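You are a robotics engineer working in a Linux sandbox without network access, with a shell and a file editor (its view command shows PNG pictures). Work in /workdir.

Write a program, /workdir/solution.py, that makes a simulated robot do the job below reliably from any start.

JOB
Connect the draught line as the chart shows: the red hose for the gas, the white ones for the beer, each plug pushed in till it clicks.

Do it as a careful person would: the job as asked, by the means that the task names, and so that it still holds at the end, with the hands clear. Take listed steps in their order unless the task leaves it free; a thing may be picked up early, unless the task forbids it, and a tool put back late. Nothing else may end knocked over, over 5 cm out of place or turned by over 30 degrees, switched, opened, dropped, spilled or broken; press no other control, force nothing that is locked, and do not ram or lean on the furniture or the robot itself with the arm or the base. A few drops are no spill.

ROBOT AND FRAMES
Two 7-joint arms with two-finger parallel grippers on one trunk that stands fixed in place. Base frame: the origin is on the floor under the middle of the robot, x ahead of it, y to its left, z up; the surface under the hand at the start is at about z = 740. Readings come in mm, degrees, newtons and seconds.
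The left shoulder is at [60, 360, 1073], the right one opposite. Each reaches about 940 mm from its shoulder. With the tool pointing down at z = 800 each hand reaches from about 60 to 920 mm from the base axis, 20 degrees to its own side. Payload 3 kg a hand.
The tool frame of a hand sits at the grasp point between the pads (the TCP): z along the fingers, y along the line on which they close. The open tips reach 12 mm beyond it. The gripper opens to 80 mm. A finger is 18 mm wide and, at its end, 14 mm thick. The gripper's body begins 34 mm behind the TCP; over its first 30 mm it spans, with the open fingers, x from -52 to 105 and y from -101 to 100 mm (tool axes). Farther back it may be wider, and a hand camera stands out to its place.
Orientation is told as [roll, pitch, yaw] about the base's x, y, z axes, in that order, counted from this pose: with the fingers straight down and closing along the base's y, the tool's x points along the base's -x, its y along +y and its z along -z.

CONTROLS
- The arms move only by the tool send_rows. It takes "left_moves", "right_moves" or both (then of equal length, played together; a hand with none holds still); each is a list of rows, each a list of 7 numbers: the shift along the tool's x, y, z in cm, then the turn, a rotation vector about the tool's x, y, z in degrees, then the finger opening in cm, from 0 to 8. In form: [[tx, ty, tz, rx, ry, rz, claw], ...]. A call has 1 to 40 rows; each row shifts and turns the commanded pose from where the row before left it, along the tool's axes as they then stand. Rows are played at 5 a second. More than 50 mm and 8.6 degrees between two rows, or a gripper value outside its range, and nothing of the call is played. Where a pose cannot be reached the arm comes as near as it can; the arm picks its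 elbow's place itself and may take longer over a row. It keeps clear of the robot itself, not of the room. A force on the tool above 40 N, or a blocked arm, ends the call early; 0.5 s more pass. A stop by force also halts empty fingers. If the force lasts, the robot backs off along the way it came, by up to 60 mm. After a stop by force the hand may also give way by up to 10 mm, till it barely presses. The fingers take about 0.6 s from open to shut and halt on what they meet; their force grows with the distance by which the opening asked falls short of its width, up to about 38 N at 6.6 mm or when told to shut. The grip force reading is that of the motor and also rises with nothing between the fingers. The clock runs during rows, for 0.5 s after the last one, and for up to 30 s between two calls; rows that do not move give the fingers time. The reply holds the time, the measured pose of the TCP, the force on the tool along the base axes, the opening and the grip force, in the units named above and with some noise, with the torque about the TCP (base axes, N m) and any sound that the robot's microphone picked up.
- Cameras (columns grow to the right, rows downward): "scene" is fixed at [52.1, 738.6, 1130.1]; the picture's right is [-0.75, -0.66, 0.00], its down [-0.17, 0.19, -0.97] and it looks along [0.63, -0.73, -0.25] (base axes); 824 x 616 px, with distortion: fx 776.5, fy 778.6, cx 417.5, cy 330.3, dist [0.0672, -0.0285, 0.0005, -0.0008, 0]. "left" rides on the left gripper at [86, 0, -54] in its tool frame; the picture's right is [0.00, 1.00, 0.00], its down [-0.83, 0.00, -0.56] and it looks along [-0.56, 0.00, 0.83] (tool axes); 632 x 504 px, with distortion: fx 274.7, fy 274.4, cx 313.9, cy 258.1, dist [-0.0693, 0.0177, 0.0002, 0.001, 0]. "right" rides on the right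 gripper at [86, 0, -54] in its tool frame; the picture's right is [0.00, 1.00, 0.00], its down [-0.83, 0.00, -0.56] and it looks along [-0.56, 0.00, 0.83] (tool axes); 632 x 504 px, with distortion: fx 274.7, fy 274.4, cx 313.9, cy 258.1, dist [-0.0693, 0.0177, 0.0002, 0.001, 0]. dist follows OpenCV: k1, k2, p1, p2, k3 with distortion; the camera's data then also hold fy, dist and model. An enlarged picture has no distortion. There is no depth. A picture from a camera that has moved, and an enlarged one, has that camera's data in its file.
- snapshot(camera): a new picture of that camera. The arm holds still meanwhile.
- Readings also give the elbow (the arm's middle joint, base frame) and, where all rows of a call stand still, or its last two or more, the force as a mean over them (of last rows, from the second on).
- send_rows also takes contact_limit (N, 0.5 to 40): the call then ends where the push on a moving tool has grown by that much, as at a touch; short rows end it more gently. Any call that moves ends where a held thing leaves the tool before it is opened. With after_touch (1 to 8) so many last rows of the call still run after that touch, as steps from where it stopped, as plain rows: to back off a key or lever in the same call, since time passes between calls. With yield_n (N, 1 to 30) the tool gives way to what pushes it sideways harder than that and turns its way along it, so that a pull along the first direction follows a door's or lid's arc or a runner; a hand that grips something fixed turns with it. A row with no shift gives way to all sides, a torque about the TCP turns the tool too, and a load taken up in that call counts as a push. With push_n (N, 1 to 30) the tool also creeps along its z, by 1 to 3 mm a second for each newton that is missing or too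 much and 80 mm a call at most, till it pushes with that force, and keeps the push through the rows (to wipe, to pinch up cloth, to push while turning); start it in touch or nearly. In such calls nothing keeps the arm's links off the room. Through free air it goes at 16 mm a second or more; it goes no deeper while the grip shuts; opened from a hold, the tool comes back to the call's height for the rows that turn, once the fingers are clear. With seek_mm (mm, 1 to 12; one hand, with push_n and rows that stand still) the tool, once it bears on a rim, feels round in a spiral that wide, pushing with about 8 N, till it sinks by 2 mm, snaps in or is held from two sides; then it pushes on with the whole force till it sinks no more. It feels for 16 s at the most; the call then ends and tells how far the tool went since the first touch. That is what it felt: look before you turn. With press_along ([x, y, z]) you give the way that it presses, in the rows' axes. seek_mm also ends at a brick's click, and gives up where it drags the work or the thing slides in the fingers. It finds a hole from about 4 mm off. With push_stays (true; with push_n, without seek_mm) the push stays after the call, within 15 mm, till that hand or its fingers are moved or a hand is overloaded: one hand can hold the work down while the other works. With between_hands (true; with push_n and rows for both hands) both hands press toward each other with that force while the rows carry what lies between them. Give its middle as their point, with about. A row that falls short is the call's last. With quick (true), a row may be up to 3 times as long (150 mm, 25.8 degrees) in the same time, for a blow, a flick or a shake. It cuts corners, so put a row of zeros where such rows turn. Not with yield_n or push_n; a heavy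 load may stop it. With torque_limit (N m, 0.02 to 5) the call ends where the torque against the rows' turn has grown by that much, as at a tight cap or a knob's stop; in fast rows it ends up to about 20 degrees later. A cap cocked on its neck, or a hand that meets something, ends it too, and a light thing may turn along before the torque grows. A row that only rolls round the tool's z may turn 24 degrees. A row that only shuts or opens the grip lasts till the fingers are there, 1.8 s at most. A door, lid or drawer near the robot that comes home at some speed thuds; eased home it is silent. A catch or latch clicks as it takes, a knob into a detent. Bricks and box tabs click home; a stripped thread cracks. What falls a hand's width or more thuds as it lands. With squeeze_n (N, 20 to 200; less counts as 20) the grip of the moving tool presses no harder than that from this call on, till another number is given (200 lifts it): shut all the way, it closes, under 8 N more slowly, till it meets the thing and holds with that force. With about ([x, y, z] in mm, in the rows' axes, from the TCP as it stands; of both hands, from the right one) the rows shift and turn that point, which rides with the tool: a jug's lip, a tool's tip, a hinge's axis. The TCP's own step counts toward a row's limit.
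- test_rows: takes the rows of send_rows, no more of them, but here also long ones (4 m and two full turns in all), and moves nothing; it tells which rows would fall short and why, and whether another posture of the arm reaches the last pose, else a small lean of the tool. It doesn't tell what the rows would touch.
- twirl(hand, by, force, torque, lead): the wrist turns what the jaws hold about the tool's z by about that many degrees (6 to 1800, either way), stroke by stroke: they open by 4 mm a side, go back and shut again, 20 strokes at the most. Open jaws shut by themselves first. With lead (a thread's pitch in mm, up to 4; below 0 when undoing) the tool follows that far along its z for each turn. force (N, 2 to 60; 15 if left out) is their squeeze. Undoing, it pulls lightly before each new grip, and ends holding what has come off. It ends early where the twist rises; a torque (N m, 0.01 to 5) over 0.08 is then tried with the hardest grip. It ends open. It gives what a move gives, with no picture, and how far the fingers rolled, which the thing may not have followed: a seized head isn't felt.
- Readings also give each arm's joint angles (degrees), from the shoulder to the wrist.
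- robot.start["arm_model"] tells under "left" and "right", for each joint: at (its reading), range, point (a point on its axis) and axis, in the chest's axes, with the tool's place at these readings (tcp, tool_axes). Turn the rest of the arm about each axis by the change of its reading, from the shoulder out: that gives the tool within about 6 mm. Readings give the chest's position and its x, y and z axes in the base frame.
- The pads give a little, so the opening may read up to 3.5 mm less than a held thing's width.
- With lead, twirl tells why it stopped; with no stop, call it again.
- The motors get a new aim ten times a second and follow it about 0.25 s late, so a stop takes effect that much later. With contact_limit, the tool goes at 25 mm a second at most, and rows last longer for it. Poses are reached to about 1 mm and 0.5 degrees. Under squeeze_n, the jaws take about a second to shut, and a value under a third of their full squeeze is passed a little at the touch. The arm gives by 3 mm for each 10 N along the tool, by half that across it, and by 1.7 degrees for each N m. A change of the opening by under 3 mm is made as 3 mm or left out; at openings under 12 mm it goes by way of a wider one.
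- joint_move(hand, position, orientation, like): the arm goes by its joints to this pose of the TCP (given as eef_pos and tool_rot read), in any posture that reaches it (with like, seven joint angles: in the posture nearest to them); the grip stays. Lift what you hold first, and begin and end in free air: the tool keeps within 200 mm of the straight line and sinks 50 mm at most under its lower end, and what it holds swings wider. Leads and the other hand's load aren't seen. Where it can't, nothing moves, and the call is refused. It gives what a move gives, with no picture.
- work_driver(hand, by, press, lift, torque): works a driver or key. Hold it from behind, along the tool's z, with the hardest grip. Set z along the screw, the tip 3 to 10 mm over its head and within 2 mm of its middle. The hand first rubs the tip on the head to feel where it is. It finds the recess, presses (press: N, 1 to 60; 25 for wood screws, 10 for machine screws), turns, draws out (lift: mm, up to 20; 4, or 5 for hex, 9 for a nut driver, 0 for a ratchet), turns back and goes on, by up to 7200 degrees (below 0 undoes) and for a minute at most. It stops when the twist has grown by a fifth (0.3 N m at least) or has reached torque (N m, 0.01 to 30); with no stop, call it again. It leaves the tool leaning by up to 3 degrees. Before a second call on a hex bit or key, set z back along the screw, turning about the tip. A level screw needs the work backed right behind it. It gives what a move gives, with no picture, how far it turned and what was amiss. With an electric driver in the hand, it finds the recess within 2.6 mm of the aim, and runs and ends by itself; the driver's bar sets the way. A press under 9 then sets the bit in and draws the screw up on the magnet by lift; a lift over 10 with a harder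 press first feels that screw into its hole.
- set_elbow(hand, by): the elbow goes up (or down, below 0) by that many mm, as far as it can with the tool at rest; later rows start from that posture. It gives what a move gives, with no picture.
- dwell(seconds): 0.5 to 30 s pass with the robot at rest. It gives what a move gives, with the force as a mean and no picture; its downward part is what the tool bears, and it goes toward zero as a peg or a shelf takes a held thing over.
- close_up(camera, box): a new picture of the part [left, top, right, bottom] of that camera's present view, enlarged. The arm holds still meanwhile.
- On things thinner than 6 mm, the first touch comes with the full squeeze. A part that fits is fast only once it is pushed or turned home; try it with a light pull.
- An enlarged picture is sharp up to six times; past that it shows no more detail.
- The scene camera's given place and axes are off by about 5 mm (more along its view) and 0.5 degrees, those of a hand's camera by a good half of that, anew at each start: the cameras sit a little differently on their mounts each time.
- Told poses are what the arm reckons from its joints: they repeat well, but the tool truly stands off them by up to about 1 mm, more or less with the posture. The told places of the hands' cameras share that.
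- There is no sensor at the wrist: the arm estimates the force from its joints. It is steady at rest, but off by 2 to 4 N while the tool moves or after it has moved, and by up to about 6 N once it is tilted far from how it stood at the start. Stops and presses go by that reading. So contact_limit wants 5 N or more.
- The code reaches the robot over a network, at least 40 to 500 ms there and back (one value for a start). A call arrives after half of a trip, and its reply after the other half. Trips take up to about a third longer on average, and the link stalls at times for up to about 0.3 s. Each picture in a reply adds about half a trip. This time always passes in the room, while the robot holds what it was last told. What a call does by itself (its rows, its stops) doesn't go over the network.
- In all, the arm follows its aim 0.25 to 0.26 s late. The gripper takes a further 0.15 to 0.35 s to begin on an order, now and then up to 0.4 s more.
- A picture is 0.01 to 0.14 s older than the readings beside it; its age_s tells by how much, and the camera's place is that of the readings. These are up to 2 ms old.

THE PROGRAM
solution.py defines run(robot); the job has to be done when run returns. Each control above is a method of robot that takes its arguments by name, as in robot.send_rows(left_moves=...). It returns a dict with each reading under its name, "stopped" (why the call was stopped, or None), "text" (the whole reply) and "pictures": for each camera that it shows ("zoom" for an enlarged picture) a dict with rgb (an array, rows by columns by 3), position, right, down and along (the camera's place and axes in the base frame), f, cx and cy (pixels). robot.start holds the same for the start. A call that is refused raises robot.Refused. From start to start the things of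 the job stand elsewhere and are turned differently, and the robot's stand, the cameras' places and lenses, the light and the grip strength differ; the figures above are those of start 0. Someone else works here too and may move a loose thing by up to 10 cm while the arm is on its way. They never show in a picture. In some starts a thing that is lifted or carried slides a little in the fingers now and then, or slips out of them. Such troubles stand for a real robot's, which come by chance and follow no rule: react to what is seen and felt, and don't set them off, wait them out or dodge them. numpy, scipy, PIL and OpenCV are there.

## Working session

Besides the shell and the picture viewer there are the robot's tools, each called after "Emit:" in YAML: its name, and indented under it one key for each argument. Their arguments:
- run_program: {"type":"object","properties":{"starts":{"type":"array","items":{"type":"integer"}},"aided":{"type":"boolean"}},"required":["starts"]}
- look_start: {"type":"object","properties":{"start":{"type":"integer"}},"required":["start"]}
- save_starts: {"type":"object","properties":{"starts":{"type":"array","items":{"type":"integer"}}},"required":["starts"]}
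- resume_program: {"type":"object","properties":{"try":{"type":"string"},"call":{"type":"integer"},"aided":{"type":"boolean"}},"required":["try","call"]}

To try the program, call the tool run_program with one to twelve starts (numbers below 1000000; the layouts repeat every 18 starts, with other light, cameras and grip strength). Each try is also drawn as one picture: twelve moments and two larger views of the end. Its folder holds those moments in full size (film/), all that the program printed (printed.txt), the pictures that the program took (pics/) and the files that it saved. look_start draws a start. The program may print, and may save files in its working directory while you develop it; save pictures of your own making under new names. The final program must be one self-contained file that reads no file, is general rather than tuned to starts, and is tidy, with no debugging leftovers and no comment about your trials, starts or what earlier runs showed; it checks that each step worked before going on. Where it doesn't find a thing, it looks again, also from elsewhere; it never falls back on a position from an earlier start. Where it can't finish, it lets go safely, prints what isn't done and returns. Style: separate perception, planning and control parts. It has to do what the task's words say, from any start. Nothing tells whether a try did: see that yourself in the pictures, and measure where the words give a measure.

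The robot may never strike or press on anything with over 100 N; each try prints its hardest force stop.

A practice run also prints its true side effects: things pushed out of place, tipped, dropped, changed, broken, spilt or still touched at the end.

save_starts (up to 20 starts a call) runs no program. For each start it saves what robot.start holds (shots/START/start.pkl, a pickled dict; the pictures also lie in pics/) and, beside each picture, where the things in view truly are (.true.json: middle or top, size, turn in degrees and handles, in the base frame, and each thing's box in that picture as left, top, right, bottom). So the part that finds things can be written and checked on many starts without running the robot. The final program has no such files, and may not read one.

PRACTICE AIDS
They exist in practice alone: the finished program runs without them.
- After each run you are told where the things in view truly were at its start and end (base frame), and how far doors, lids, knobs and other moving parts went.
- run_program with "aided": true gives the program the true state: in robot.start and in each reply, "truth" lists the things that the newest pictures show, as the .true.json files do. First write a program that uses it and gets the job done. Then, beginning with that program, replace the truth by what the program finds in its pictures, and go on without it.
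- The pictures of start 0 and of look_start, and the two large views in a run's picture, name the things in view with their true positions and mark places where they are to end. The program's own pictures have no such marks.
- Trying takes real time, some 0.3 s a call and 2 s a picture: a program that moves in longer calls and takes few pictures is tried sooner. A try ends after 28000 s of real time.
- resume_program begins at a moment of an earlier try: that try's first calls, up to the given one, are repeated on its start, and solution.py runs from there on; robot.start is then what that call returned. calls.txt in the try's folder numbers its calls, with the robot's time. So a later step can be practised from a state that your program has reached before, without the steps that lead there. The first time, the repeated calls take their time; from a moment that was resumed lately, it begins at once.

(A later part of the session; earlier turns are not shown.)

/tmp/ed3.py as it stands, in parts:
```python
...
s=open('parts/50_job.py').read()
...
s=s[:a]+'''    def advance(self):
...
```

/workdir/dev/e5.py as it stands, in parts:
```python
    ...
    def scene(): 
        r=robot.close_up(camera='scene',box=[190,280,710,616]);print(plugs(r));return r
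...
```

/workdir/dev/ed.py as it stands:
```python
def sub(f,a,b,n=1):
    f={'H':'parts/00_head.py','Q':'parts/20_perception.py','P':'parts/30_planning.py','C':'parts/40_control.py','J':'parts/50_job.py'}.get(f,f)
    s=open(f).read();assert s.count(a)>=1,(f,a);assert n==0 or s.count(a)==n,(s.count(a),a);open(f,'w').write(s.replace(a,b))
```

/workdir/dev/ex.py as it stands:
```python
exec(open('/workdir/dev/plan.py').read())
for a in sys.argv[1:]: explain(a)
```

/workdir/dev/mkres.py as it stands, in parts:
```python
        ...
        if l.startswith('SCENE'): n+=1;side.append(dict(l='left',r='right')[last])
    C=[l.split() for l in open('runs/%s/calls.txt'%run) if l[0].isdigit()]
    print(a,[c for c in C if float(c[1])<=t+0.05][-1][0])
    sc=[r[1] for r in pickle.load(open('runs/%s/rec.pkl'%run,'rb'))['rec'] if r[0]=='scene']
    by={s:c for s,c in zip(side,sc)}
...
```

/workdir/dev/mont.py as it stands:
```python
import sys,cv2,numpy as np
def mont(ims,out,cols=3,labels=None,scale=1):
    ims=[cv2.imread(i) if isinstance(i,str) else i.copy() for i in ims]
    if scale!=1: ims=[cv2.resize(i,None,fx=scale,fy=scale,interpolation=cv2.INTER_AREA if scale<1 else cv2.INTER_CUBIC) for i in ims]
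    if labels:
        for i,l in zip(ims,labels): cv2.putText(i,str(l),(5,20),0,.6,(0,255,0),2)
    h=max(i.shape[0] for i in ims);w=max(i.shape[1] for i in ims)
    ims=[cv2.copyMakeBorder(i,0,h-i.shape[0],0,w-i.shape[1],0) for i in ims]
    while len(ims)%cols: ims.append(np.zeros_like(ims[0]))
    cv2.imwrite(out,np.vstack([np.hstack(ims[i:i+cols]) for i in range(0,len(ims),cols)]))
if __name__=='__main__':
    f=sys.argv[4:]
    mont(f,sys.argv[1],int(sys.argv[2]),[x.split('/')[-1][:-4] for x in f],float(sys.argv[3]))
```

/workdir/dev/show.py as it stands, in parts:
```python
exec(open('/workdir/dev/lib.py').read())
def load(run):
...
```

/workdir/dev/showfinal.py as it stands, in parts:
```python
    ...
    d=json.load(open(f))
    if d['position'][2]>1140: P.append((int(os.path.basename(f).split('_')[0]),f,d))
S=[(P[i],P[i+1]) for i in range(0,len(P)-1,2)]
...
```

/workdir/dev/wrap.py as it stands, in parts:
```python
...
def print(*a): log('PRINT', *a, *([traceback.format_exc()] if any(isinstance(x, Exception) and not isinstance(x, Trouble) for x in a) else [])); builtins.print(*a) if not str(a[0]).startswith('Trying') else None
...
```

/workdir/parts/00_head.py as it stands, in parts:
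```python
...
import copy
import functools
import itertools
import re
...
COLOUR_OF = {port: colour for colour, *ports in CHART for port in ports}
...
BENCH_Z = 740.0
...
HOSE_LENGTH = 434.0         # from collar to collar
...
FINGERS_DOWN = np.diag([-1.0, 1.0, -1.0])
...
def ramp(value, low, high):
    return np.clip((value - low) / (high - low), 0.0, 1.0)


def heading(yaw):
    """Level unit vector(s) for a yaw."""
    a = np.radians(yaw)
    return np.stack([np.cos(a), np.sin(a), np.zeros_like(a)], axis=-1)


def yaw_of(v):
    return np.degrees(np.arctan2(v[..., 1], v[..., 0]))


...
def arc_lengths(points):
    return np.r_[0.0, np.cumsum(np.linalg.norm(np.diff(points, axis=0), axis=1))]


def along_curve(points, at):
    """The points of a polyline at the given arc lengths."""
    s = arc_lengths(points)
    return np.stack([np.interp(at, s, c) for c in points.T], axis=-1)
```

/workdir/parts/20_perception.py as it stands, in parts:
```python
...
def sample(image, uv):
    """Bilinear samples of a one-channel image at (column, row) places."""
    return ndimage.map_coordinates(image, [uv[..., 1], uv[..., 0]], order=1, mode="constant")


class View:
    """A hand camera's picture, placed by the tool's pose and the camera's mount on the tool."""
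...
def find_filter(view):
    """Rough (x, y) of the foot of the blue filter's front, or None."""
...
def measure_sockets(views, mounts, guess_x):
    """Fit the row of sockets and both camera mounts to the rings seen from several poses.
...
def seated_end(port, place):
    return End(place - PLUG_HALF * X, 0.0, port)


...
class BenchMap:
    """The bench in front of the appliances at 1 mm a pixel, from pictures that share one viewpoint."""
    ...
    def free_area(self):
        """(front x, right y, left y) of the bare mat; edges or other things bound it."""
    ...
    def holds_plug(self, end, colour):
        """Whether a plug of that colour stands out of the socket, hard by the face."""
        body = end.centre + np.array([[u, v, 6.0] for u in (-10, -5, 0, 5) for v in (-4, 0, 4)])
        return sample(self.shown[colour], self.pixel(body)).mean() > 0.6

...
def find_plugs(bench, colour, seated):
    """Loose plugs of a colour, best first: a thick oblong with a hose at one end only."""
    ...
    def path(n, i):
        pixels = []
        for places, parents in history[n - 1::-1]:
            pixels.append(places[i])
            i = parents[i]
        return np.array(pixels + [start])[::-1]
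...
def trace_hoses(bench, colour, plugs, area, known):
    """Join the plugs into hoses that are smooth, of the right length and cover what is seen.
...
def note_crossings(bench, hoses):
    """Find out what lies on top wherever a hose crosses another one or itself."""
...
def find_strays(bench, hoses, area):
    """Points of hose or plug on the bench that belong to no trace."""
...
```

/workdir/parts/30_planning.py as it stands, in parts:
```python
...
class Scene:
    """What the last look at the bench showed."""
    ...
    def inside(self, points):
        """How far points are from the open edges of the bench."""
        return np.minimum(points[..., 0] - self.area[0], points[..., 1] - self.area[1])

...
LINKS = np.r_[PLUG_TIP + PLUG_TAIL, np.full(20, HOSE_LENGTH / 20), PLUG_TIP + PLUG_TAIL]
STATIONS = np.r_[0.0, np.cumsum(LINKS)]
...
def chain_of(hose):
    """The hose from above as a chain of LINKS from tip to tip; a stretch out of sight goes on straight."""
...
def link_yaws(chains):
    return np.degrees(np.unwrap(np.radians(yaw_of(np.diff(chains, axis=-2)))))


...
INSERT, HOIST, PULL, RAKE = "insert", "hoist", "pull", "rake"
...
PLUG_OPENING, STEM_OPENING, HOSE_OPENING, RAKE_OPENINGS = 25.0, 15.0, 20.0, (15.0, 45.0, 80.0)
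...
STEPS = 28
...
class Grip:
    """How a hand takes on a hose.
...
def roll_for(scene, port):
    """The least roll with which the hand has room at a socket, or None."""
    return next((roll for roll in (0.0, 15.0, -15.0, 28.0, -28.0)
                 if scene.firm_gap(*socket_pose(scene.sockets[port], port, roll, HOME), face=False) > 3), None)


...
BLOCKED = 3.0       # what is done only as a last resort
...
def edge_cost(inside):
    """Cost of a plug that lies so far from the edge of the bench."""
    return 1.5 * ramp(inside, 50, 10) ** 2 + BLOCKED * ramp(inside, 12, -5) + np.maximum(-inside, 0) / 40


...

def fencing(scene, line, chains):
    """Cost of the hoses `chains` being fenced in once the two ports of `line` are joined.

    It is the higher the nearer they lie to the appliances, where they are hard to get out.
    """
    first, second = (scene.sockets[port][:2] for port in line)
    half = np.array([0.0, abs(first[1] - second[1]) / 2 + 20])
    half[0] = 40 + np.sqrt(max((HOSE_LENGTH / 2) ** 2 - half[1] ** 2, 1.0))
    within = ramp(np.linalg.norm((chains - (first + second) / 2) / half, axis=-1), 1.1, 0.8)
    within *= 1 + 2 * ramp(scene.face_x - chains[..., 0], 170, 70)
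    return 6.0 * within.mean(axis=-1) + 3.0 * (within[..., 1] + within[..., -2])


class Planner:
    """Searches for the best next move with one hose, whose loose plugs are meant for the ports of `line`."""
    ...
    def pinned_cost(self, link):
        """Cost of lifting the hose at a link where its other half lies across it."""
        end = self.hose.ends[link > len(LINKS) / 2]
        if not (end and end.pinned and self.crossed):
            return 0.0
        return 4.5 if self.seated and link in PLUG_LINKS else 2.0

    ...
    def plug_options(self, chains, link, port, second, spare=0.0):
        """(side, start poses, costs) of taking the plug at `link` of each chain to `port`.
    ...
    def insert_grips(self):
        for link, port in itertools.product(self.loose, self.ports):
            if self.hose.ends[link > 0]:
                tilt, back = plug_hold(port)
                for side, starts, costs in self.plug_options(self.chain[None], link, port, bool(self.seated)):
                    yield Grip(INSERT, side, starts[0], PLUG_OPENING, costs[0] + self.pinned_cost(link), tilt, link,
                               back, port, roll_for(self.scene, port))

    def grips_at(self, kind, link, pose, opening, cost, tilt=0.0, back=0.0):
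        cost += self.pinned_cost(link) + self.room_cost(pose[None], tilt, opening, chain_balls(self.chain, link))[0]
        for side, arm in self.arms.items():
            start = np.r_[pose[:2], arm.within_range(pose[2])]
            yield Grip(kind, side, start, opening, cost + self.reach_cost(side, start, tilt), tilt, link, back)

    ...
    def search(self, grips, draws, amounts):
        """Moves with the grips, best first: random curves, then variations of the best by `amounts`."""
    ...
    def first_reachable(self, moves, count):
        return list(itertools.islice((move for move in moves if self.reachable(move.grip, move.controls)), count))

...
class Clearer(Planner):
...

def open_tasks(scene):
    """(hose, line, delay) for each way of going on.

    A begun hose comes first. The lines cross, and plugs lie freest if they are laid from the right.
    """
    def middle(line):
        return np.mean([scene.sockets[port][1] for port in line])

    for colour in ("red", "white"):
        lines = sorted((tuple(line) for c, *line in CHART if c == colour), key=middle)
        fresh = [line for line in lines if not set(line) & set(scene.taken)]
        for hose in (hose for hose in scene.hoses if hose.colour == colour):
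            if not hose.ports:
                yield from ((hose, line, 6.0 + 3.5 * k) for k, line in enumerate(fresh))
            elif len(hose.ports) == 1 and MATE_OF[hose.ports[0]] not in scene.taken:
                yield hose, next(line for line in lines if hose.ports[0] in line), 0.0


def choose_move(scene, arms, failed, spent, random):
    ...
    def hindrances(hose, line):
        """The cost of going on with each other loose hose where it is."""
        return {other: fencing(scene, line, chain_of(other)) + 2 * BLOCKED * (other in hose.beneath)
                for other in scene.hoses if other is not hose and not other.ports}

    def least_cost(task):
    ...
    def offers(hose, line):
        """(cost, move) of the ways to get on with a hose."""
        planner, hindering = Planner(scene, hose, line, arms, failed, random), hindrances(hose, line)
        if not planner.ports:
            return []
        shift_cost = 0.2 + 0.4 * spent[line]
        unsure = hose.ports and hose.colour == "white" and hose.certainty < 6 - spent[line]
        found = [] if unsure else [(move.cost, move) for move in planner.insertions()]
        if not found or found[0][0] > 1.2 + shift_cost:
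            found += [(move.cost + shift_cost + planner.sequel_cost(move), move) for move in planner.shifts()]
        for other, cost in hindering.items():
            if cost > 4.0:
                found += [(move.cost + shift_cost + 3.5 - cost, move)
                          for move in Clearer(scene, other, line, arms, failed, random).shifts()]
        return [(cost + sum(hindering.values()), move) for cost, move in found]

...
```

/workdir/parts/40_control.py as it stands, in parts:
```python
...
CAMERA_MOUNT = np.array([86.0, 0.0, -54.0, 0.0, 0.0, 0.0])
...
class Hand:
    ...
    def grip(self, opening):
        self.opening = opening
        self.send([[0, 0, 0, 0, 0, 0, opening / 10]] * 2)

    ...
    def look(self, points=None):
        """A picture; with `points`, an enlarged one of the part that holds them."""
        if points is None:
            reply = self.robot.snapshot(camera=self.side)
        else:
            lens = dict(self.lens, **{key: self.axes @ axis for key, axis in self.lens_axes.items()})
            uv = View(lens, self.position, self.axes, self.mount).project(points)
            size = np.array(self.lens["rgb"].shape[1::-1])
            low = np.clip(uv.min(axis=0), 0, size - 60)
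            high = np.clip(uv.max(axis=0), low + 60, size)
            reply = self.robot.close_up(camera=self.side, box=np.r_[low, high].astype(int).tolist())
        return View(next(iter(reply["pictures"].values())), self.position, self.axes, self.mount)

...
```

```bash
cd /workdir && export OMP_NUM_THREADS=1 && cat dev/lib.py | head -50; cat > dev/mkrec.py <<'E'
# rebuild rec.pkl and dev/res.py of a run of the final build from its pictures: mkrec.py RUN
exec(open('/workdir/dev/lib.py').read())
import glob,json,os
run='runs/'+sys.argv[1]
F=sorted(glob.glob(run+'/pics/*.json'),key=lambda f:int(os.path.basename(f).split('_')[0]))
def pic(f):
    d=json.load(open(f));d['rgb']=cv2.imread(f[:-4]+'png')[...,::-1].copy();return d
def axes_of(d): return np.array([d[k] for k in('right','down','along')]).T
st=pickle.load(open('runs/047_start120/rec.pkl','rb'))['start']
cam=FINGERS_DOWN.T@axes_of(json.load(open(run+'/pics/000_right.json')))
cam=Rotation.from_matrix(np.array([[0,1,0],[-.8253,0,-.5646],[-.5646,0,.8253]]).T).as_matrix()
def tup(f):
    d=pic(f);A=Rotation.from_matrix(axes_of(d)@cam.T).as_matrix();return d,np.array(d['position'])-A@CAMERA_MOUNT[:3],A
R=[f for f in F if f.endswith('right.json')][1:];L=[f for f in F if f.endswith('left.json')][1:]
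rough=find_filter(View(*tup(R[0]),CAMERA_MOUNT))
sockets,mounts=measure_sockets(dict(right=[View(*tup(f),CAMERA_MOUNT) for f in R[-6:]],left=[View(*tup(f),CAMERA_MOUNT) for f in L[-6:]]),dict(right=CAMERA_MOUNT,left=CAMERA_MOUNT),rough[0])
Zs=[f for f in F if 'zoom' in f];calls=[int(l.split()[0]) for l in open(run+'/calls.txt') if 'close_up' in l];times={int(l.split()[0]):float(l.split()[1]) for l in open(run+'/calls.txt') if l[0].isdigit()}
assert len(calls)==len(Zs)
T=[(c,f) for c,f in zip(calls,Zs) if json.load(open(f))['position'][2]>1140]
places=np.array(list(sockets['right'].values()));fx,mid=places[:,0].mean(),(places[:,1].min()+places[:,1].max())/2
REC=[];prev=None;S={}
for k in range(min(len(T)//2,int(sys.argv[2]) if len(sys.argv)>2 else 99)):
    tiles=[tup(f) for c,f in T[2*k:2*k+2]];best=None
    a=(fx,(mid-395,mid+395))
    side=max(sockets,key=lambda s:0 if prev is None else sum(sample(BenchMap([View(*t,mounts[s]) for t in tiles],*a).shown[COLOUR_OF[p]],np.zeros((1,2)))[0]*0 for p in ()) ) if 0 else 'right'
    b=BenchMap([View(*t,mounts[side]) for t in tiles],*a);area=prev.area if prev else b.free_area()
    seated=[e for e in (seated_end(p,sockets[side][p]) for p in sorted(COLOUR_OF)) if b.holds_plug(e,COLOUR_OF[e.port])];H=[]
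    for colour in('red','white'):
        H+=trace_hoses(b,colour,[e for e in seated if COLOUR_OF[e.port]==colour]+find_plugs(b,colour,seated),area,prev.hoses if prev else [])
    note_crossings(b,H);s=prev=Scene(sockets[side],area,H,tuple(e.port for e in seated),find_strays(b,H,area))
    REC.append(('bench',tiles,a))
    REC.append(('scene',dict(sockets=s.sockets,area=s.area,taken=s.taken,mount=mounts[side],strays=s.strays,beneath=[[s.hoses.index(u) for u in h.beneath.elements()] for h in s.hoses],hoses=[(h.colour,[e and vars(e) for e in h.ends],h.points,h.certainty) for h in s.hoses])))
    c=T[2*k+1][0];print(k,'call',c,len(s.taken),end='; ')
    S[times[c]]=dict(area=[float(v) for v in area],entered=list(s.taken),sockets={q:{p:v.tolist() for p,v in d.items()} for q,d in sockets.items()},mount={q:m.tolist() for q,m in mounts.items()})
pickle.dump(dict(start=st,rec=REC),open(run+'/rec.pkl','wb'));pickle.dump(S,open(run+'/states.pkl','wb'))
E
python dev/mkrec.py 048_start166 46 && python dev/ex.py 048_start166:5 048_start166:9 048_start166:10 048_start166:12 048_start166:16 && python dev/plan.py 048_start166:{2,5,9,10,12,13,16,17,19}
```

```text
import glob,pickle,sys,time,json,os
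sys.path.insert(0,'/workdir/dev')
for _f in sorted(glob.glob('/workdir/parts/*.py')): exec(compile(open(_f).read(),_f,'exec'))
from mont import mont
np.set_printoptions(precision=1,suppress=True,linewidth=200)
SH={0:(0,0),1:(-50,-50),2:(0,50),3:(50,50),4:(0,-50),5:(100,100),6:(-50,50),7:(50,100),8:(50,-50),9:(100,0),10:(100,50),11:(100,-50),12:(50,50),13:(100,-50),14:(100,100),15:(100,50),16:(100,0),17:(-50,0)}
def draw(b,hoses,ends=(),area=None):
    im=np.clip(b.image[:,:,::-1]*85,0,255).astype(np.uint8).copy()
    cols=[(0,160,0),(255,60,0),(200,0,200),(0,200,255),(255,255,0),(0,100,255),(100,100,255)]
    for h,c in zip(hoses,cols):
        cv2.polylines(im,[np.int32(b.pixel(h.points).round())],False,c,1)
        u=b.pixel(h.points[len(h.points)//2]).astype(int)
        cv2.putText(im,'%d/%d'%(arc_lengths(h.points)[-1],h.certainty),(int(u[0])+4,int(u[1])-4),0,.45,(0,255,255))
    for e in ends:
        a,t=b.pixel([e.centre,e.centre+PLUG_TIP*heading(e.yaw)]).round().astype(int).tolist()
        cv2.line(im,a,t,(0,255,0),1);cv2.circle(im,a,3,(0,0,0) if e.doubt<.3 else (0,0,255),-1)
    if area:
        f,r,l=area;p=b.pixel([[b.face_x,r,745],[f,r,745],[f,l,745],[b.face_x,l,745]]);cv2.polylines(im,[np.int32(p)],False,(0,255,0))
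    return im
def draw_move(b,im,m):
    px=lambda P:np.int32(b.pixel(np.c_[P[:,:2],np.full(len(P),745.)]).round())
    g=m.grip;pl,ax,yw=path_of(g,m.controls,STEPS)
    cv2.polylines(im,[px(np.r_[[g.start[:2]],pl[:,:2]])],False,(0,255,255) if g.port else (255,255,0),1)
    for p,y in list(zip(pl,yw))[3::7]+[(np.r_[g.start[:2],0],g.start[2])]:
        q=px(np.array([p,p+16*heading(y)]));cv2.arrowedLine(im,q[0].tolist(),q[1].tolist(),(0,255,255),1,tipLength=.4)
    cv2.polylines(im,[px(m.outcome)],False,(255,120,255),2)
    cv2.putText(im,'%s %s %.2f (%.2f)'%(g.side,g.port or g.kind,m.cost,g.cost),(10,25),0,.6,(0,255,0),2)
    return im
0 call 33 0; 1 call 48 0; 2 call 67 0; 3 call 92 1; 4 call 110 1; 5 call 129 1; 6 call 148 1; 7 call 165 1; 8 call 181 1; 9 call 205 2; 10 call 230 3; 11 call 246 3; 12 call 275 4; 13 call 292 4; 14 call 310 4; 15 call 334 5; 16 call 358 6; 17 call 382 7; 18 call 390 7; 19 call 410 7; 20 call 419 7; 21 call 437 7; 22 call 453 7; 23 call 470 7; 24 call 487 7; 25 call 505 7; 26 call 521 7; 27 call 537 7; 28 call 553 6; 29 call 566 6; 30 call 578 6; 31 call 590 6; 32 call 603 6; 33 call 616 6; 34 call 632 6; 35 call 649 6; 36 call 657 6; 37 call 664 6; 38 call 671 6; 39 call 678 6; 40 call 686 6; 41 call 705 6; 42 call 729 7; 43 call 737 7; 44 call 753 7; 45 call 783 7; 048_start166:5
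 hose 0 ('CO2 OUT', 'KEG GAS') 6.0 fence [1.3, 0.0]
     rake  LNone 2.3: grip 0.3 hand 0.0 hose 0.0 peril 0.0 outlook 2.0 sequel 3.0
 hose 1 ('COOLER OUT', 'TAP IN') 0.0 fence [0.0, 0.0, 8.0]
     pull  L15 0.5: grip 0.3 hand 0.1 hose 0.0 peril 0.0 outlook 0.0 sequel 0.1
 hose 2 ('FILTER OUT', 'COOLER IN') 6.0 fence [0.0, 18.4]
 hose 2 ('KEG BEER', 'FILTER IN') 9.5 fence [6.5, 11.4]
 hose 3 ('FILTER OUT', 'COOLER IN') 6.0 fence [0.0, 0.0]
     insert COOLER IN L0 0.6: grip 0.0 hand 0.1 hose 0.3 peril 0.0 outlook 0.0
     hoist  L0 1.6: grip 0.1 hand 0.1 hose 0.0 peril 0.2 outlook 0.7 sequel 0.3
 hose 3 ('KEG BEER', 'FILTER IN') 9.5 fence [6.5, 0.4]
048_start166:9
 hose 0 ('CO2 OUT', 'KEG GAS') 6.0 fence [1.2, 0.0]
     pull  L4 2.0: grip 0.6 hand 0.1 hose 0.2 peril 0.0 outlook 1.1 sequel 0.3
 hose 2 ('FILTER OUT', 'COOLER IN') 6.0 fence [0.0, 6.9]
     insert FILTER OUT L21 8.4: grip 4.9 hand 0.4 hose 1.7 peril 0.0 outlook 1.3
     hoist  L0 7.7: grip 4.5 hand 0.5 hose 0.0 peril 0.9 outlook 2.1 sequel 3.6
     pull  L21 4.1: grip 0.3 hand 0.1 hose 0.1 peril 0.1 outlook 3.4 sequel 6.0
 hose 2 ('KEG BEER', 'FILTER IN') 9.5 fence [6.5, 10.6]
 hose 3 ('FILTER OUT', 'COOLER IN') 6.0 fence [0.0, 0.0]
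     insert COOLER IN L0 4.1: grip 0.5 hand 0.1 hose 2.2 peril 0.0 outlook 0.5
     hoist  L0 2.4: grip 0.1 hand 0.1 hose 0.0 peril 0.1 outlook 1.1 sequel 4.2
 hose 3 ('KEG BEER', 'FILTER IN') 9.5 fence [6.5, 0.3]
048_start166:10
 hose 0 ('CO2 OUT', 'KEG GAS') 6.0 fence [1.1]
     pull  L17 2.4: grip 0.6 hand 0.1 hose 0.5 peril 0.0 outlook 1.2 sequel 0.6
 hose 1 ('FILTER OUT', 'COOLER IN') 0.0 fence [0.0, 0.0]
     insert FILTER OUT L21 1.7: grip 1.4 hand 0.3 hose 0.0 peril 0.0 outlook 0.0
     pull  L21 0.8: grip 0.3 hand 0.3 hose 0.0 peril 0.0 outlook 0.0 sequel 0.1
 hose 3 ('KEG BEER', 'FILTER IN') 6.0 fence [6.9]
     insert KEG BEER L0 5.7: grip 0.0 hand 0.2 hose 2.0 peril 1.4 outlook 1.1
     hoist  L0 7.4: grip 3.7 hand 0.3 hose 0.0 peril 0.7 outlook 2.4 sequel 6.1
     pull  L15 3.5: grip 0.3 hand 0.1 hose 0.0 peril 0.8 outlook 3.0 sequel 4.5
048_start166:12
 hose 0 ('CO2 OUT', 'KEG GAS') 6.0 fence [1.2]
     pull  L19 2.3: grip 0.4 hand 0.1 hose 0.1 peril 0.0 outlook 1.7 sequel 2.7
 hose 3 ('KEG BEER', 'FILTER IN') 6.0 fence [6.4]
     insert KEG BEER L0 3.2: grip 0.0 hand 0.2 hose 0.0 peril 0.0 outlook 0.2
     hoist  L0 2.5: grip 0.1 hand 0.1 hose 0.2 peril 0.0 outlook 0.9 sequel 2.0
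048_start166:16
 hose 3 ('KEG BEER', 'FILTER IN') 6.0 fence []
     insert KEG BEER L0 4.8: grip 0.0 hand 0.2 hose 0.0 peril 0.4 outlook 1.4
     hoist  L0 5.8: grip 4.5 hand 0.3 hose 0.2 peril 0.3 outlook 0.9 sequel 2.5
     pull  L17 1.8: grip 0.3 hand 0.2 hose 0.0 peril 0.9 outlook 1.3 sequel 2.5
048_start166:2 beneath [[], [], [], [2, 2]] strays 0 ('insert', 2, 25.0, 25.0, np.float64(9.4)) 4s
048_start166:5 beneath [[], [], [], []] strays 0 ('hoist', 3, 25.0, 25.0, np.float64(6.3)) 4s
048_start166:9 beneath [[], [], [3, 3], []] strays 0 ('pull', 0, 0.0, 20.0, np.float64(9.8)) 9s
048_start166:10 beneath [[], [], [], [1]] strays 0 ('pull', 1, 0.0, 25.0, np.float64(1.1)) 4s
048_start166:12 beneath [[], [], [1], []] strays 0 ('pull', 0, 0.0, 20.0, np.float64(11.6)) 12s
048_start166:13 beneath [[], [], [1], []] strays 0 ('hoist', 0, 0.0, 25.0, np.float64(8.7)) 3s
048_start166:16 beneath [[], [], [1], [0, 0]] strays 0 ('pull', 3, 0.0, 25.0, np.float64(9.4)) 10s
048_start166:17 beneath [[], [], [1], [], []] strays 0 ('pull', 3, 0.0, 20.0, np.float64(15.0)) 2s
048_start166:19 beneath [[], [], [1], []] strays 0 ('pull', 3, 0.0, 20.0, np.float64(1.6)) 3s
```

View /workdir/view/m.png

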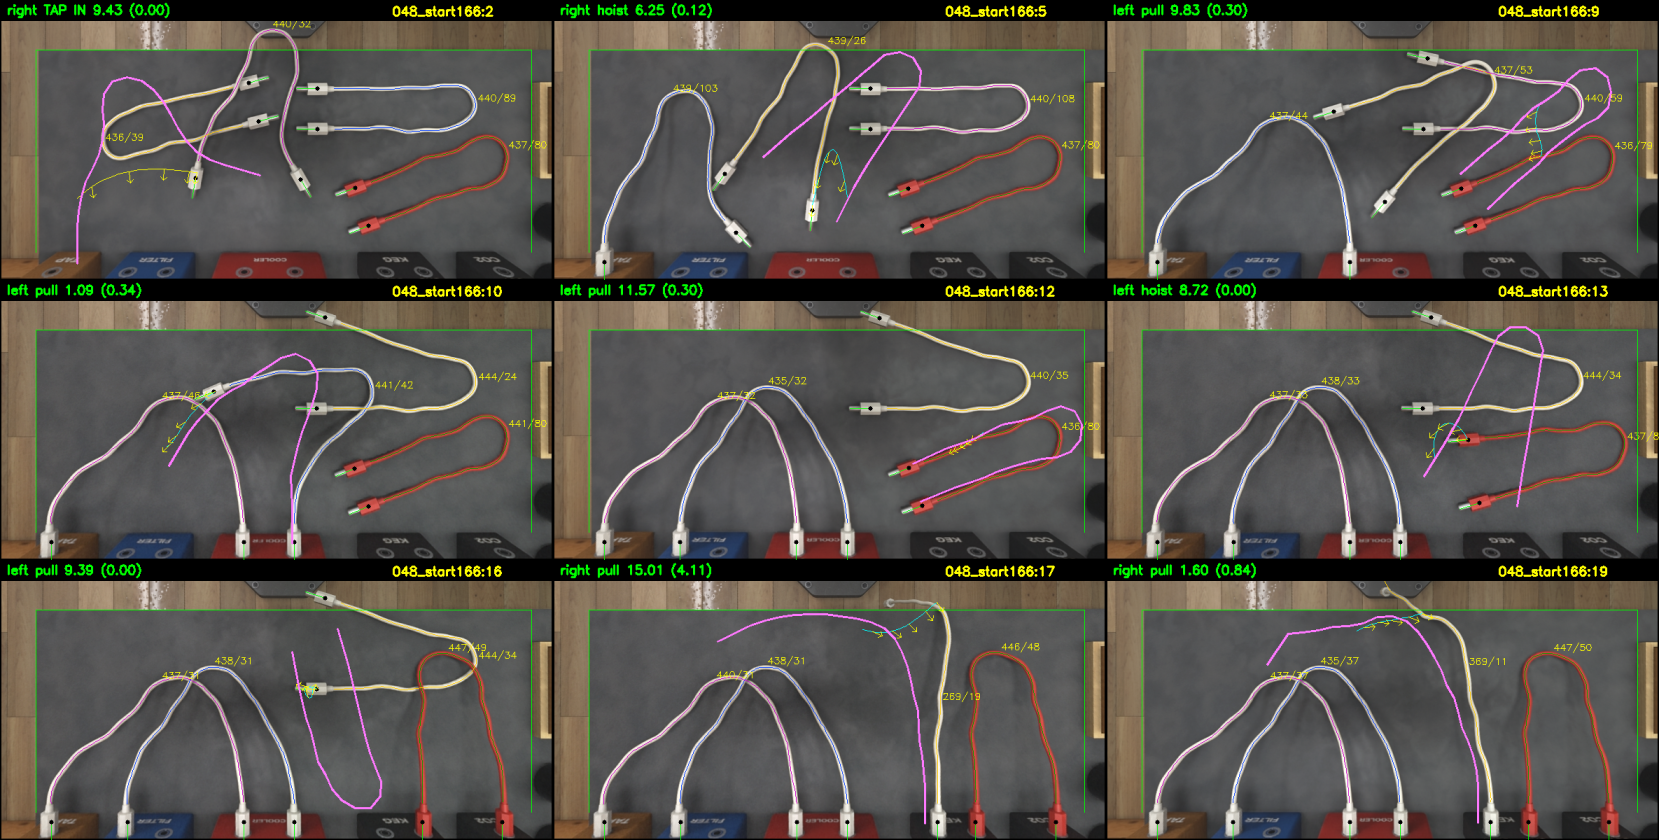

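```bash
cd /workdir && export OMP_NUM_THREADS=1 && cat > dev/t50.py <<'E'
__name__='x';exec(open('/workdir/dev/show.py').read())
n=0
for f in sorted(glob.glob('runs/0[345]*/rec.pkl')):
    run=f[:-8]
    try: st,O=load(run)
    except Exception as e: continue
    n+=1;out=[]
    for k,o in enumerate(O):
        s=o['scene']
        for i,h in enumerate(s.hoses):
            if len(h.ports)==2 or len(h.points)<12: continue
            c=chain_of(h);ins=s.inside(c[[0,1,-2,-1]]);ins=min(ins[:2].mean(),ins[2:].mean())
            if ins<8:
                m=o['move'];out.append('%d:%s%d%s%s'%(k,'S' if h.ports else 'L',ins,'?' if None in h.ends else '','='+m.grip.kind[0] if m and m.hose is h else ''))
    if out: print(run[5:],len(O),' '.join(out)[:230])
print(n)
E
python dev/t50.py
```

```text
030_start900002 21 12:L-195? 13:L-183? 14:L-200?=i 15:S-29=p
030_start900006 31 2:L-378? 2:L-302?=h 3:L-267? 15:S6=p
030_start900011 22 9:L2=p
030_start900014 24 14:L-260?=h 16:S-159? 16:L-257?=h
032_start900029 4 2:L-143? 2:L-69? 2:L0 3:L-211?
032_start900047 4 2:L-184? 2:L-180? 3:L-196? 3:L-180?
032_start900065 4 2:L-268? 3:L-272?
033_start100 14 4:L-30? 5:L-213? 5:L-89? 7:L-30?
033_start101 26 12:L-19=p 13:L-30?=p 14:L-19=p 15:S-55? 15:S-31
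033_start97 15 10:L-234?
033_start99 19 14:L-202?=h 15:L-184?=h
039_start101 11 1:L-292?=h
043_start105 27 10:L-372? 10:L-285? 11:L-373? 11:L-289? 12:L-382? 12:L-334? 13:L-370? 13:L-337? 14:L-370? 14:L-339? 15:L-370? 15:L-346? 16:L-332? 16:L-399? 17:L-317? 17:L-397? 18:L-397? 18:L-318?=i 19:L-305?=i 19:L-397? 20:L-397? 20:L-336?=i 21:L
047_start120 14 10:L-316?=h 10:L-365?
047_start132 17 11:L-245? 11:L-374?
048_start166 46 10:L-16 11:L-17 12:L-17 13:L-17 14:L-17 15:L-17 16:L-17 17:S-172? 18:S-168? 19:S-45 20:S-48 21:S-45 22:S-46 23:S-71? 24:S-45 25:S-67? 26:S-43 27:S-47 28:L-83? 29:L-90? 30:L-84? 31:L-94? 32:L-79? 33:L-89? 34:L-323? 35:L-45 36:L-45 
74
```

```bash
cd /workdir && export OMP_NUM_THREADS=1 && python dev/plan.py 043_start105:10 047_start120:10 047_start132:11 039_start101:1 033_start101:12 033_start101:15 030_start900002:12 030_start900002:15 033_start99:14
```

```text
043_start105:10 beneath [[], [], [], [], []] strays 0 ('hoist', 0, 0.0, 25.0, np.float64(7.7)) 7s
047_start120:10 beneath [[], [], [1], [], []] strays 0 ('hoist', 3, 25.0, 25.0, np.float64(12.1)) 13s
047_start132:11 beneath [[], [], [1], [], []] strays 0 ('insert', 0, 25.0, 25.0, np.float64(6.6)) 1s
039_start101:1 beneath [[3], [2], [], []] strays 0 ('hoist', 3, 25.0, 25.0, np.float64(12.6)) 6s
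033_start101:12 beneath [[], [2], [], []] strays 0 ('pull', 3, 0.0, 20.0, np.float64(11.9)) 4s
033_start101:15 beneath [[], [2], [], [1, 1]] strays 0 ('pull', 3, 0.0, 20.0, np.float64(14.1)) 5s
030_start900002:12 beneath [[], [], [1], []] strays 0 ('pull', 1, 0.0, 20.0, np.float64(0.9)) 3s
030_start900002:15 beneath [[], [2], [], []] strays 0 ('pull', 2, 0.0, 20.0, np.float64(4.3)) 4s
033_start99:14 beneath [[], [2], [], [0, 0]] strays 0 ('insert', 3, 25.0, 25.0, np.float64(10.1)) 11s
```

View /workdir/view/m.png

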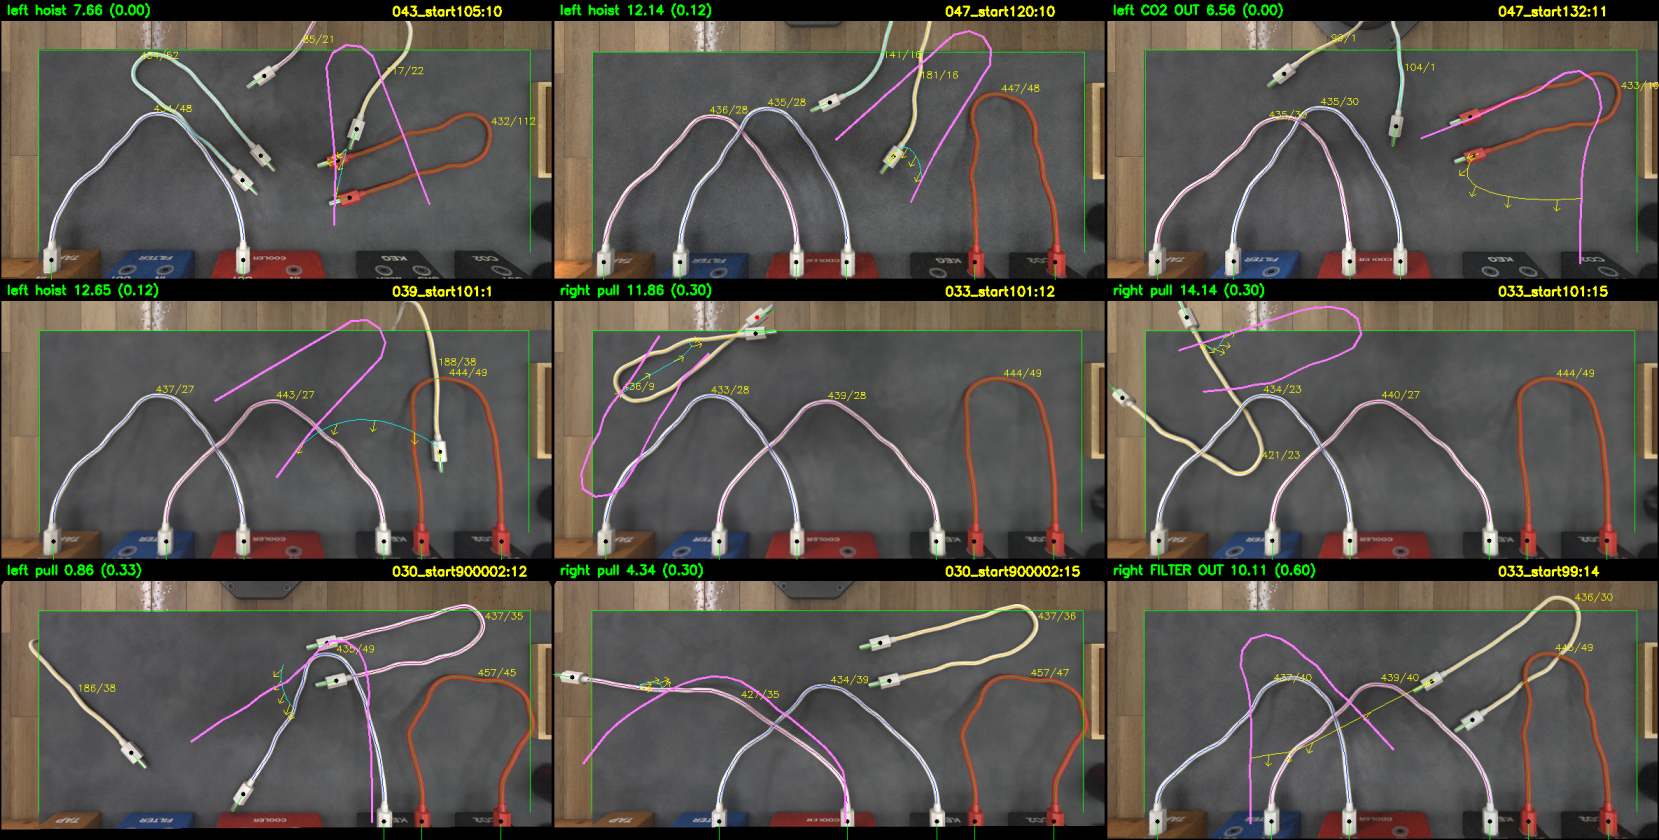

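```bash
cd /workdir && export OMP_NUM_THREADS=1 && cp -r parts old/parts_v12b && cat > /tmp/e.py <<'E'
exec(open('/workdir/dev/ed.py').read())
sub('H','import functools\n','')
sub('P','''def open_tasks(scene):''','''class Fisher(Planner):
    """Searches for a pull in a high arch that brings the free plug of a begun hose back over the edge."""

    def length_to(self, place):
        """Length of hose from the seated plug to a place on it."""
        points = self.hose.points
        return arc_lengths(points)[np.linalg.norm(points[:, :2] - place[:2], axis=1).argmin()]

    def edge_grips(self):
        """Grips hard by the edge; further in, the weight of the plug bows the hose up."""
        points = self.hose.points
        first_out = np.argmax(np.r_[self.scene.inside(points) < 5, True])
        for back, flip in itertools.product((4, 12, 20), (0, 180)):
            before, place, after = along_curve(points, arc_lengths(points)[first_out - 1] - back + np.arange(-8, 9, 8))
            link = np.clip(np.linalg.norm(self.chain - place[:2], axis=1).argmin(), 1, len(LINKS) - 2)
            pose = np.r_[place[:2], yaw_of(after - before) + flip]
            for grip in self.grips_at(PULL, link, pose, HOSE_OPENING, back / 50):
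                yield from (replace(grip, arch=arch) for arch in (100.0, 140.0, 180.0, 220.0))

    def first_guess(self, grip):
        reach, way = self.random.uniform([0.5, 100], [0.9, 260])
        goal = self.hose.points[0] + reach * self.length_to(grip.start) * heading(way)
        controls = np.linspace(grip.start, np.r_[goal[:2], grip.start[2] + self.random.uniform(-150, 150)], 4)
        controls[1:3, :2] += 0.4 * (self.hose.points[0, :2] - controls[1:3, :2])
        return controls

    def dragged(self, grips, places, yaws, springiness):
        """The free end hangs from the hand, and is laid down straight ahead of it."""
        collar = self.hose.points[0]
        held = np.array([[self.length_to(grip.start)] for grip in grips])
        free = HOSE_LENGTH + LINKS[-1] - held
        own_yaws = link_yaws(self.chain)[[grip.link for grip in grips]]
        onward = heading(yaws + 180 * np.round((own_yaws - [grip.start[2] for grip in grips]) / 180)[:, None])
        corners = np.stack(np.broadcast_arrays(collar + LINKS[0] * X, collar, collar - 30 * X, places - 30 * onward,
                                               places, places + free[..., None] * onward), axis=2)
        slack = held - np.linalg.norm(np.diff(corners[:, :, 1:5], axis=2), axis=3).sum(axis=2)
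        clearance = np.hypot(places[..., 2] - BENCH_Z, np.maximum(self.scene.inside(places), 0)) - free
        chains = np.array([along_curve(line, STATIONS * arc_lengths(line)[-1] / STATIONS[-1])
                           for line in corners[:, -1, :, :2]])
        hanging = (places + 70 * onward)[:, STEPS // 2:]
        return chains, (np.maximum(20 * ramp(np.arange(STEPS), 0, 8) - slack, 0).max(axis=1) / 2
                        + np.maximum(30 - clearance.max(axis=1), 0) / 15 + ramp(slack[:, -1], 50, 130)
                        + edge_cost(self.scene.inside(hanging).min(axis=1) - 20)
                        + edge_cost(self.scene.inside(chains[:, -1]) - 30)
                        + np.maximum(chains[..., 0].max(axis=1) - chains[:, 0, 0], 0) / 10)

    def insertions(self):
        return []

    def shifts(self):
        return self.first_reachable(self.search(self.edge_grips(), 720, (0.4, 0.3, 0.2, 0.1)), 1)

    def sequel_cost(self, move):
        return 0.0


def open_tasks(scene):''')
sub('P','''        planner, hindering = Planner(scene, hose, line, arms, failed, random), hindrances(hose, line)
''','''        dangling = hose.ports and scene.inside(chain_of(hose)[-2:]).max() < 0
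        planner = (Fisher if dangling else Planner)(scene, hose, line, arms, failed, random)
        hindering = hindrances(hose, line)
''')
sub('P','''        return {other: fencing(scene, line, chain_of(other)) + 2 * BLOCKED * (other in hose.beneath)
''','''        return {other: fencing(scene, line, chain_of(other)) + 2 * BLOCKED * (other in hose.beneath)
                + 2 * BLOCKED * overhang(scene, other)
''')
sub('P','''def fencing(scene, line, chains):''','''def overhang(scene, hose):
    """Whether (0 to 1) a plug of the hose stands out over the edge, so that a nudge would make it drop."""
    return ramp(min(scene.inside(end.centre) for end in hose.ends if end), 10, -5)


def fencing(scene, line, chains):''')
sub('P','''                for side, starts, costs in self.plug_options(self.chain[None], link, port, bool(self.seated)):
                    yield Grip(INSERT, side, starts[0], PLUG_OPENING, costs[0] + self.pinned_cost(link), tilt, link,
                               back, port, roll_for(self.scene, port))
''','''                risk = self.pinned_cost(link) + BLOCKED * overhang(self.scene, self.hose)
                for side, starts, costs in self.plug_options(self.chain[None], link, port, bool(self.seated)):
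                    yield Grip(INSERT, side, starts[0], PLUG_OPENING, costs[0] + risk, tilt, link, back, port,
                               roll_for(self.scene, port))
''')
E
python /tmp/e.py && python dev/mkrec.py 048_start166 >/dev/null && python dev/plan.py 048_start166:{10,12,13,16,17,19,23,42,44,48,55} 030_start900002:15
```

```text
048_start166:10 beneath [[], [], [], [1]] strays 0 ('pull', 3, 0.0, 20.0, np.float64(6.8)) 8s
048_start166:12 beneath [[], [], [1], []] strays 0 ('hoist', 3, 0.0, 25.0, np.float64(11.3)) 6s
048_start166:13 beneath [[], [], [1], []] strays 0 ('hoist', 3, 0.0, 25.0, np.float64(12.3)) 11s
048_start166:16 beneath [[], [], [1], [0, 0]] strays 0 ('pull', 3, 0.0, 20.0, np.float64(10.5)) 10sTraceback (most recent call last):
  File "/workdir/dev/plan.py", line 19, in <module>
    ims=[replan(a) for a in sys.argv[1:]];n=len(ims);mont(ims,'view/m.png',2 if n<=4 else 3,scale=1 if n<=4 else .7)
         ~~~~~~^^^
  File "/workdir/dev/plan.py", line 12, in replan
    m=choose_move(sc,arms,[],Counter(),np.random.default_rng(seed))
  File "/workdir/parts/30_planning.py", line 973, in choose_move
    for cost, move in offers(hose, line):
                      ~~~~~~^^^^^^^^^^^^
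  File "/workdir/parts/30_planning.py", line 962, in offers
    found += [(move.cost + shift_cost + planner.sequel_cost(move), move) for move in planner.shifts()]
                                                                                     ~~~~~~~~~~~~~~^^
  File "/workdir/parts/30_planning.py", line 911, in shifts
    return self.first_reachable(self.search(self.edge_grips(), 720, (0.4, 0.3, 0.2, 0.1)), 1)
                                ~~~~~~~~~~~^^^^^^^^^^^^^^^^^^^^^^^^^^^^^^^^^^^^^^^^^^^^^^
  File "/workdir/parts/30_planning.py", line 807, in search
    grips = [replace(grip, cost=grip.cost + self.failure_cost(grip)) for grip in grips if grip.cost < 2 * BLOCKED]
                                                                                 ^^^^^
  File "/workdir/parts/30_planning.py", line 877, in edge_grips
    for grip in self.grips_at(PULL, link, pose, HOSE_OPENING, back / 50):
                ~~~~~~~~~~~~~^^^^^^^^^^^^^^^^^^^^^^^^^^^^^^^^^^^^^^^^^^^
  File "/workdir/parts/30_planning.py", line 537, in grips_at
    cost += self.pinned_cost(link) + self.room_cost(pose[None], tilt, opening, chain_balls(self.chain, link))[0]
            ~~~~~~~~~~~~~~~~^^^^^^
  File "/workdir/parts/30_planning.py", line 493, in pinned_cost
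    end = self.hose.ends[link > len(LINKS) / 2]
          ~~~~~~~~~~~~~~^^^^^^^^^^^^^^^^^^^^^^^
TypeError: tuple indices must be integers or slices, not numpy.bool
```

View /workdir/view/m.png

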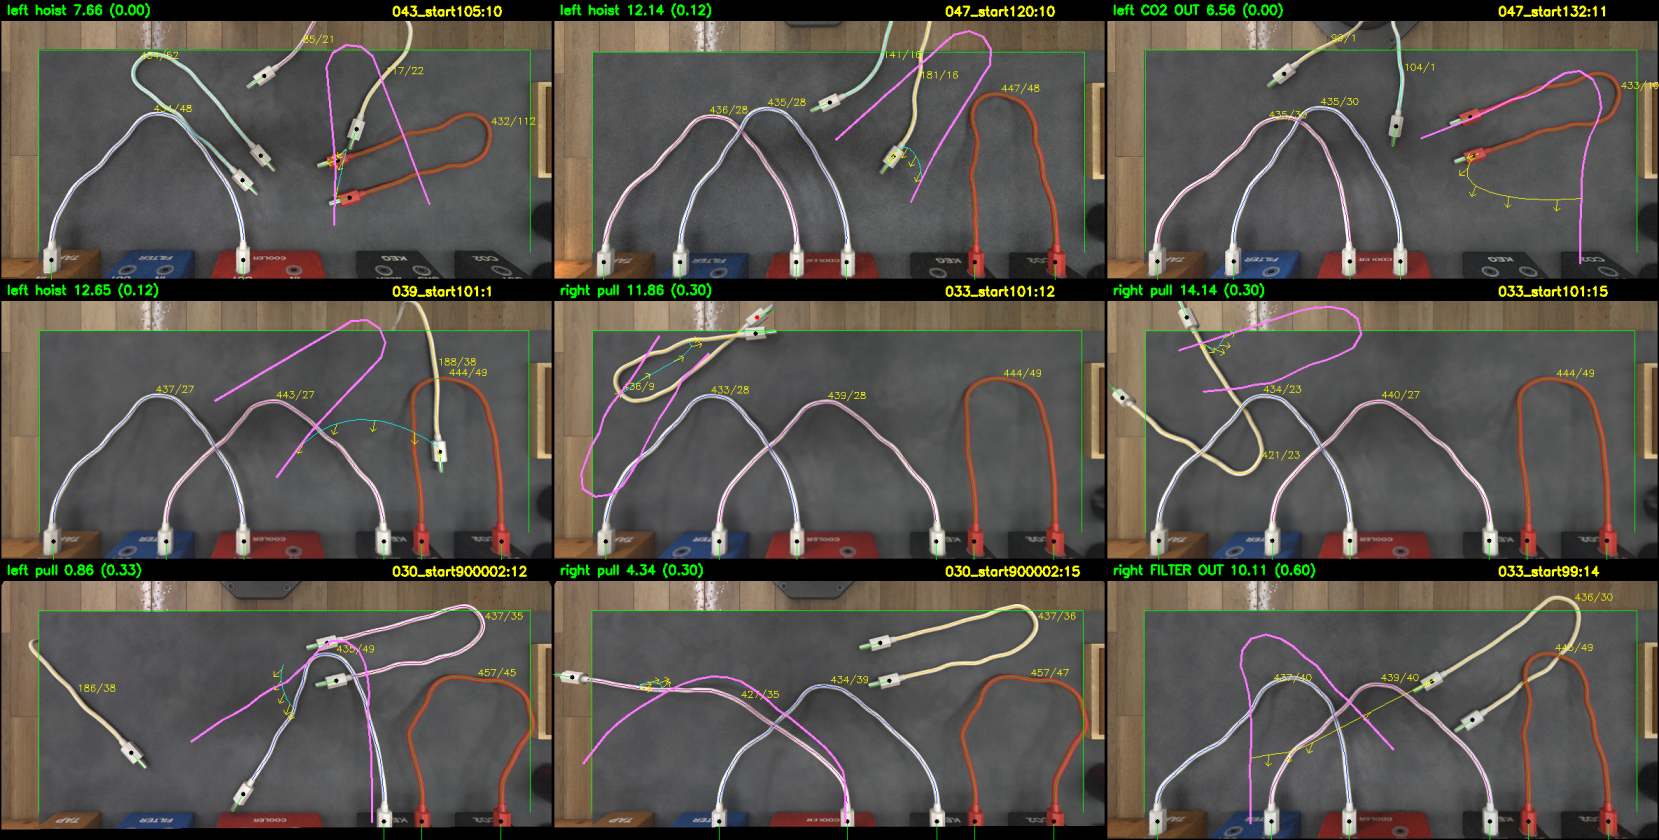

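```bash
cd /workdir && export OMP_NUM_THREADS=1 && cat > /tmp/e.py <<'E'
exec(open('/workdir/dev/ed.py').read())
sub('P','''            link = np.clip(np.linalg.norm(self.chain - place[:2], axis=1).argmin(), 1, len(LINKS) - 2)
''','''            link = 1 + int(np.linalg.norm(self.chain[1:-2] - place[:2], axis=1).argmin())
''')
E
python /tmp/e.py && python dev/plan.py 048_start166:{10,12,13,16,17,19,23,42,44,48,55} 030_start900002:15
```

```text
048_start166:10 beneath [[], [], [], [1]] strays 0 ('pull', 3, 0.0, 20.0, np.float64(6.8)) 7s
048_start166:12 beneath [[], [], [1], []] strays 0 ('hoist', 3, 0.0, 25.0, np.float64(11.3)) 6s
048_start166:13 beneath [[], [], [1], []] strays 0 ('hoist', 3, 0.0, 25.0, np.float64(12.3)) 10s
048_start166:16 beneath [[], [], [1], [0, 0]] strays 0 ('pull', 3, 0.0, 20.0, np.float64(10.5)) 10s
048_start166:17 beneath [[], [], [1], [], []] strays 0 ('pull', 3, 0.0, 20.0, np.float64(9.7)) 8s
048_start166:19 beneath [[], [], [1], []] strays 0 ('pull', 3, 0.0, 20.0, np.float64(0.9)) 3s
048_start166:23 beneath [[], [], [1], []] strays 0 ('pull', 3, 0.0, 20.0, np.float64(1.8)) 3s
048_start166:42 beneath [[], [3], [1, 3], [], []] strays 0 ('pull', 3, 0.0, 20.0, np.float64(9.2)) 8s
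048_start166:44 beneath [[], [3], [1, 3], [], []] strays 0 ('pull', 3, 0.0, 20.0, np.float64(6.8)) 8s
048_start166:48 beneath [[], [3], [1, 3], [], []] strays 0 ('hoist', 4, 25.0, 25.0, np.float64(10.8)) 8s
048_start166:55 beneath [[], [3], [1, 3], []] strays 0 ('pull', 3, 0.0, 20.0, np.float64(4.7)) 3s
030_start900002:15 beneath [[], [2], [], []] strays 0 ('pull', 2, 0.0, 20.0, np.float64(0.6)) 2s
```

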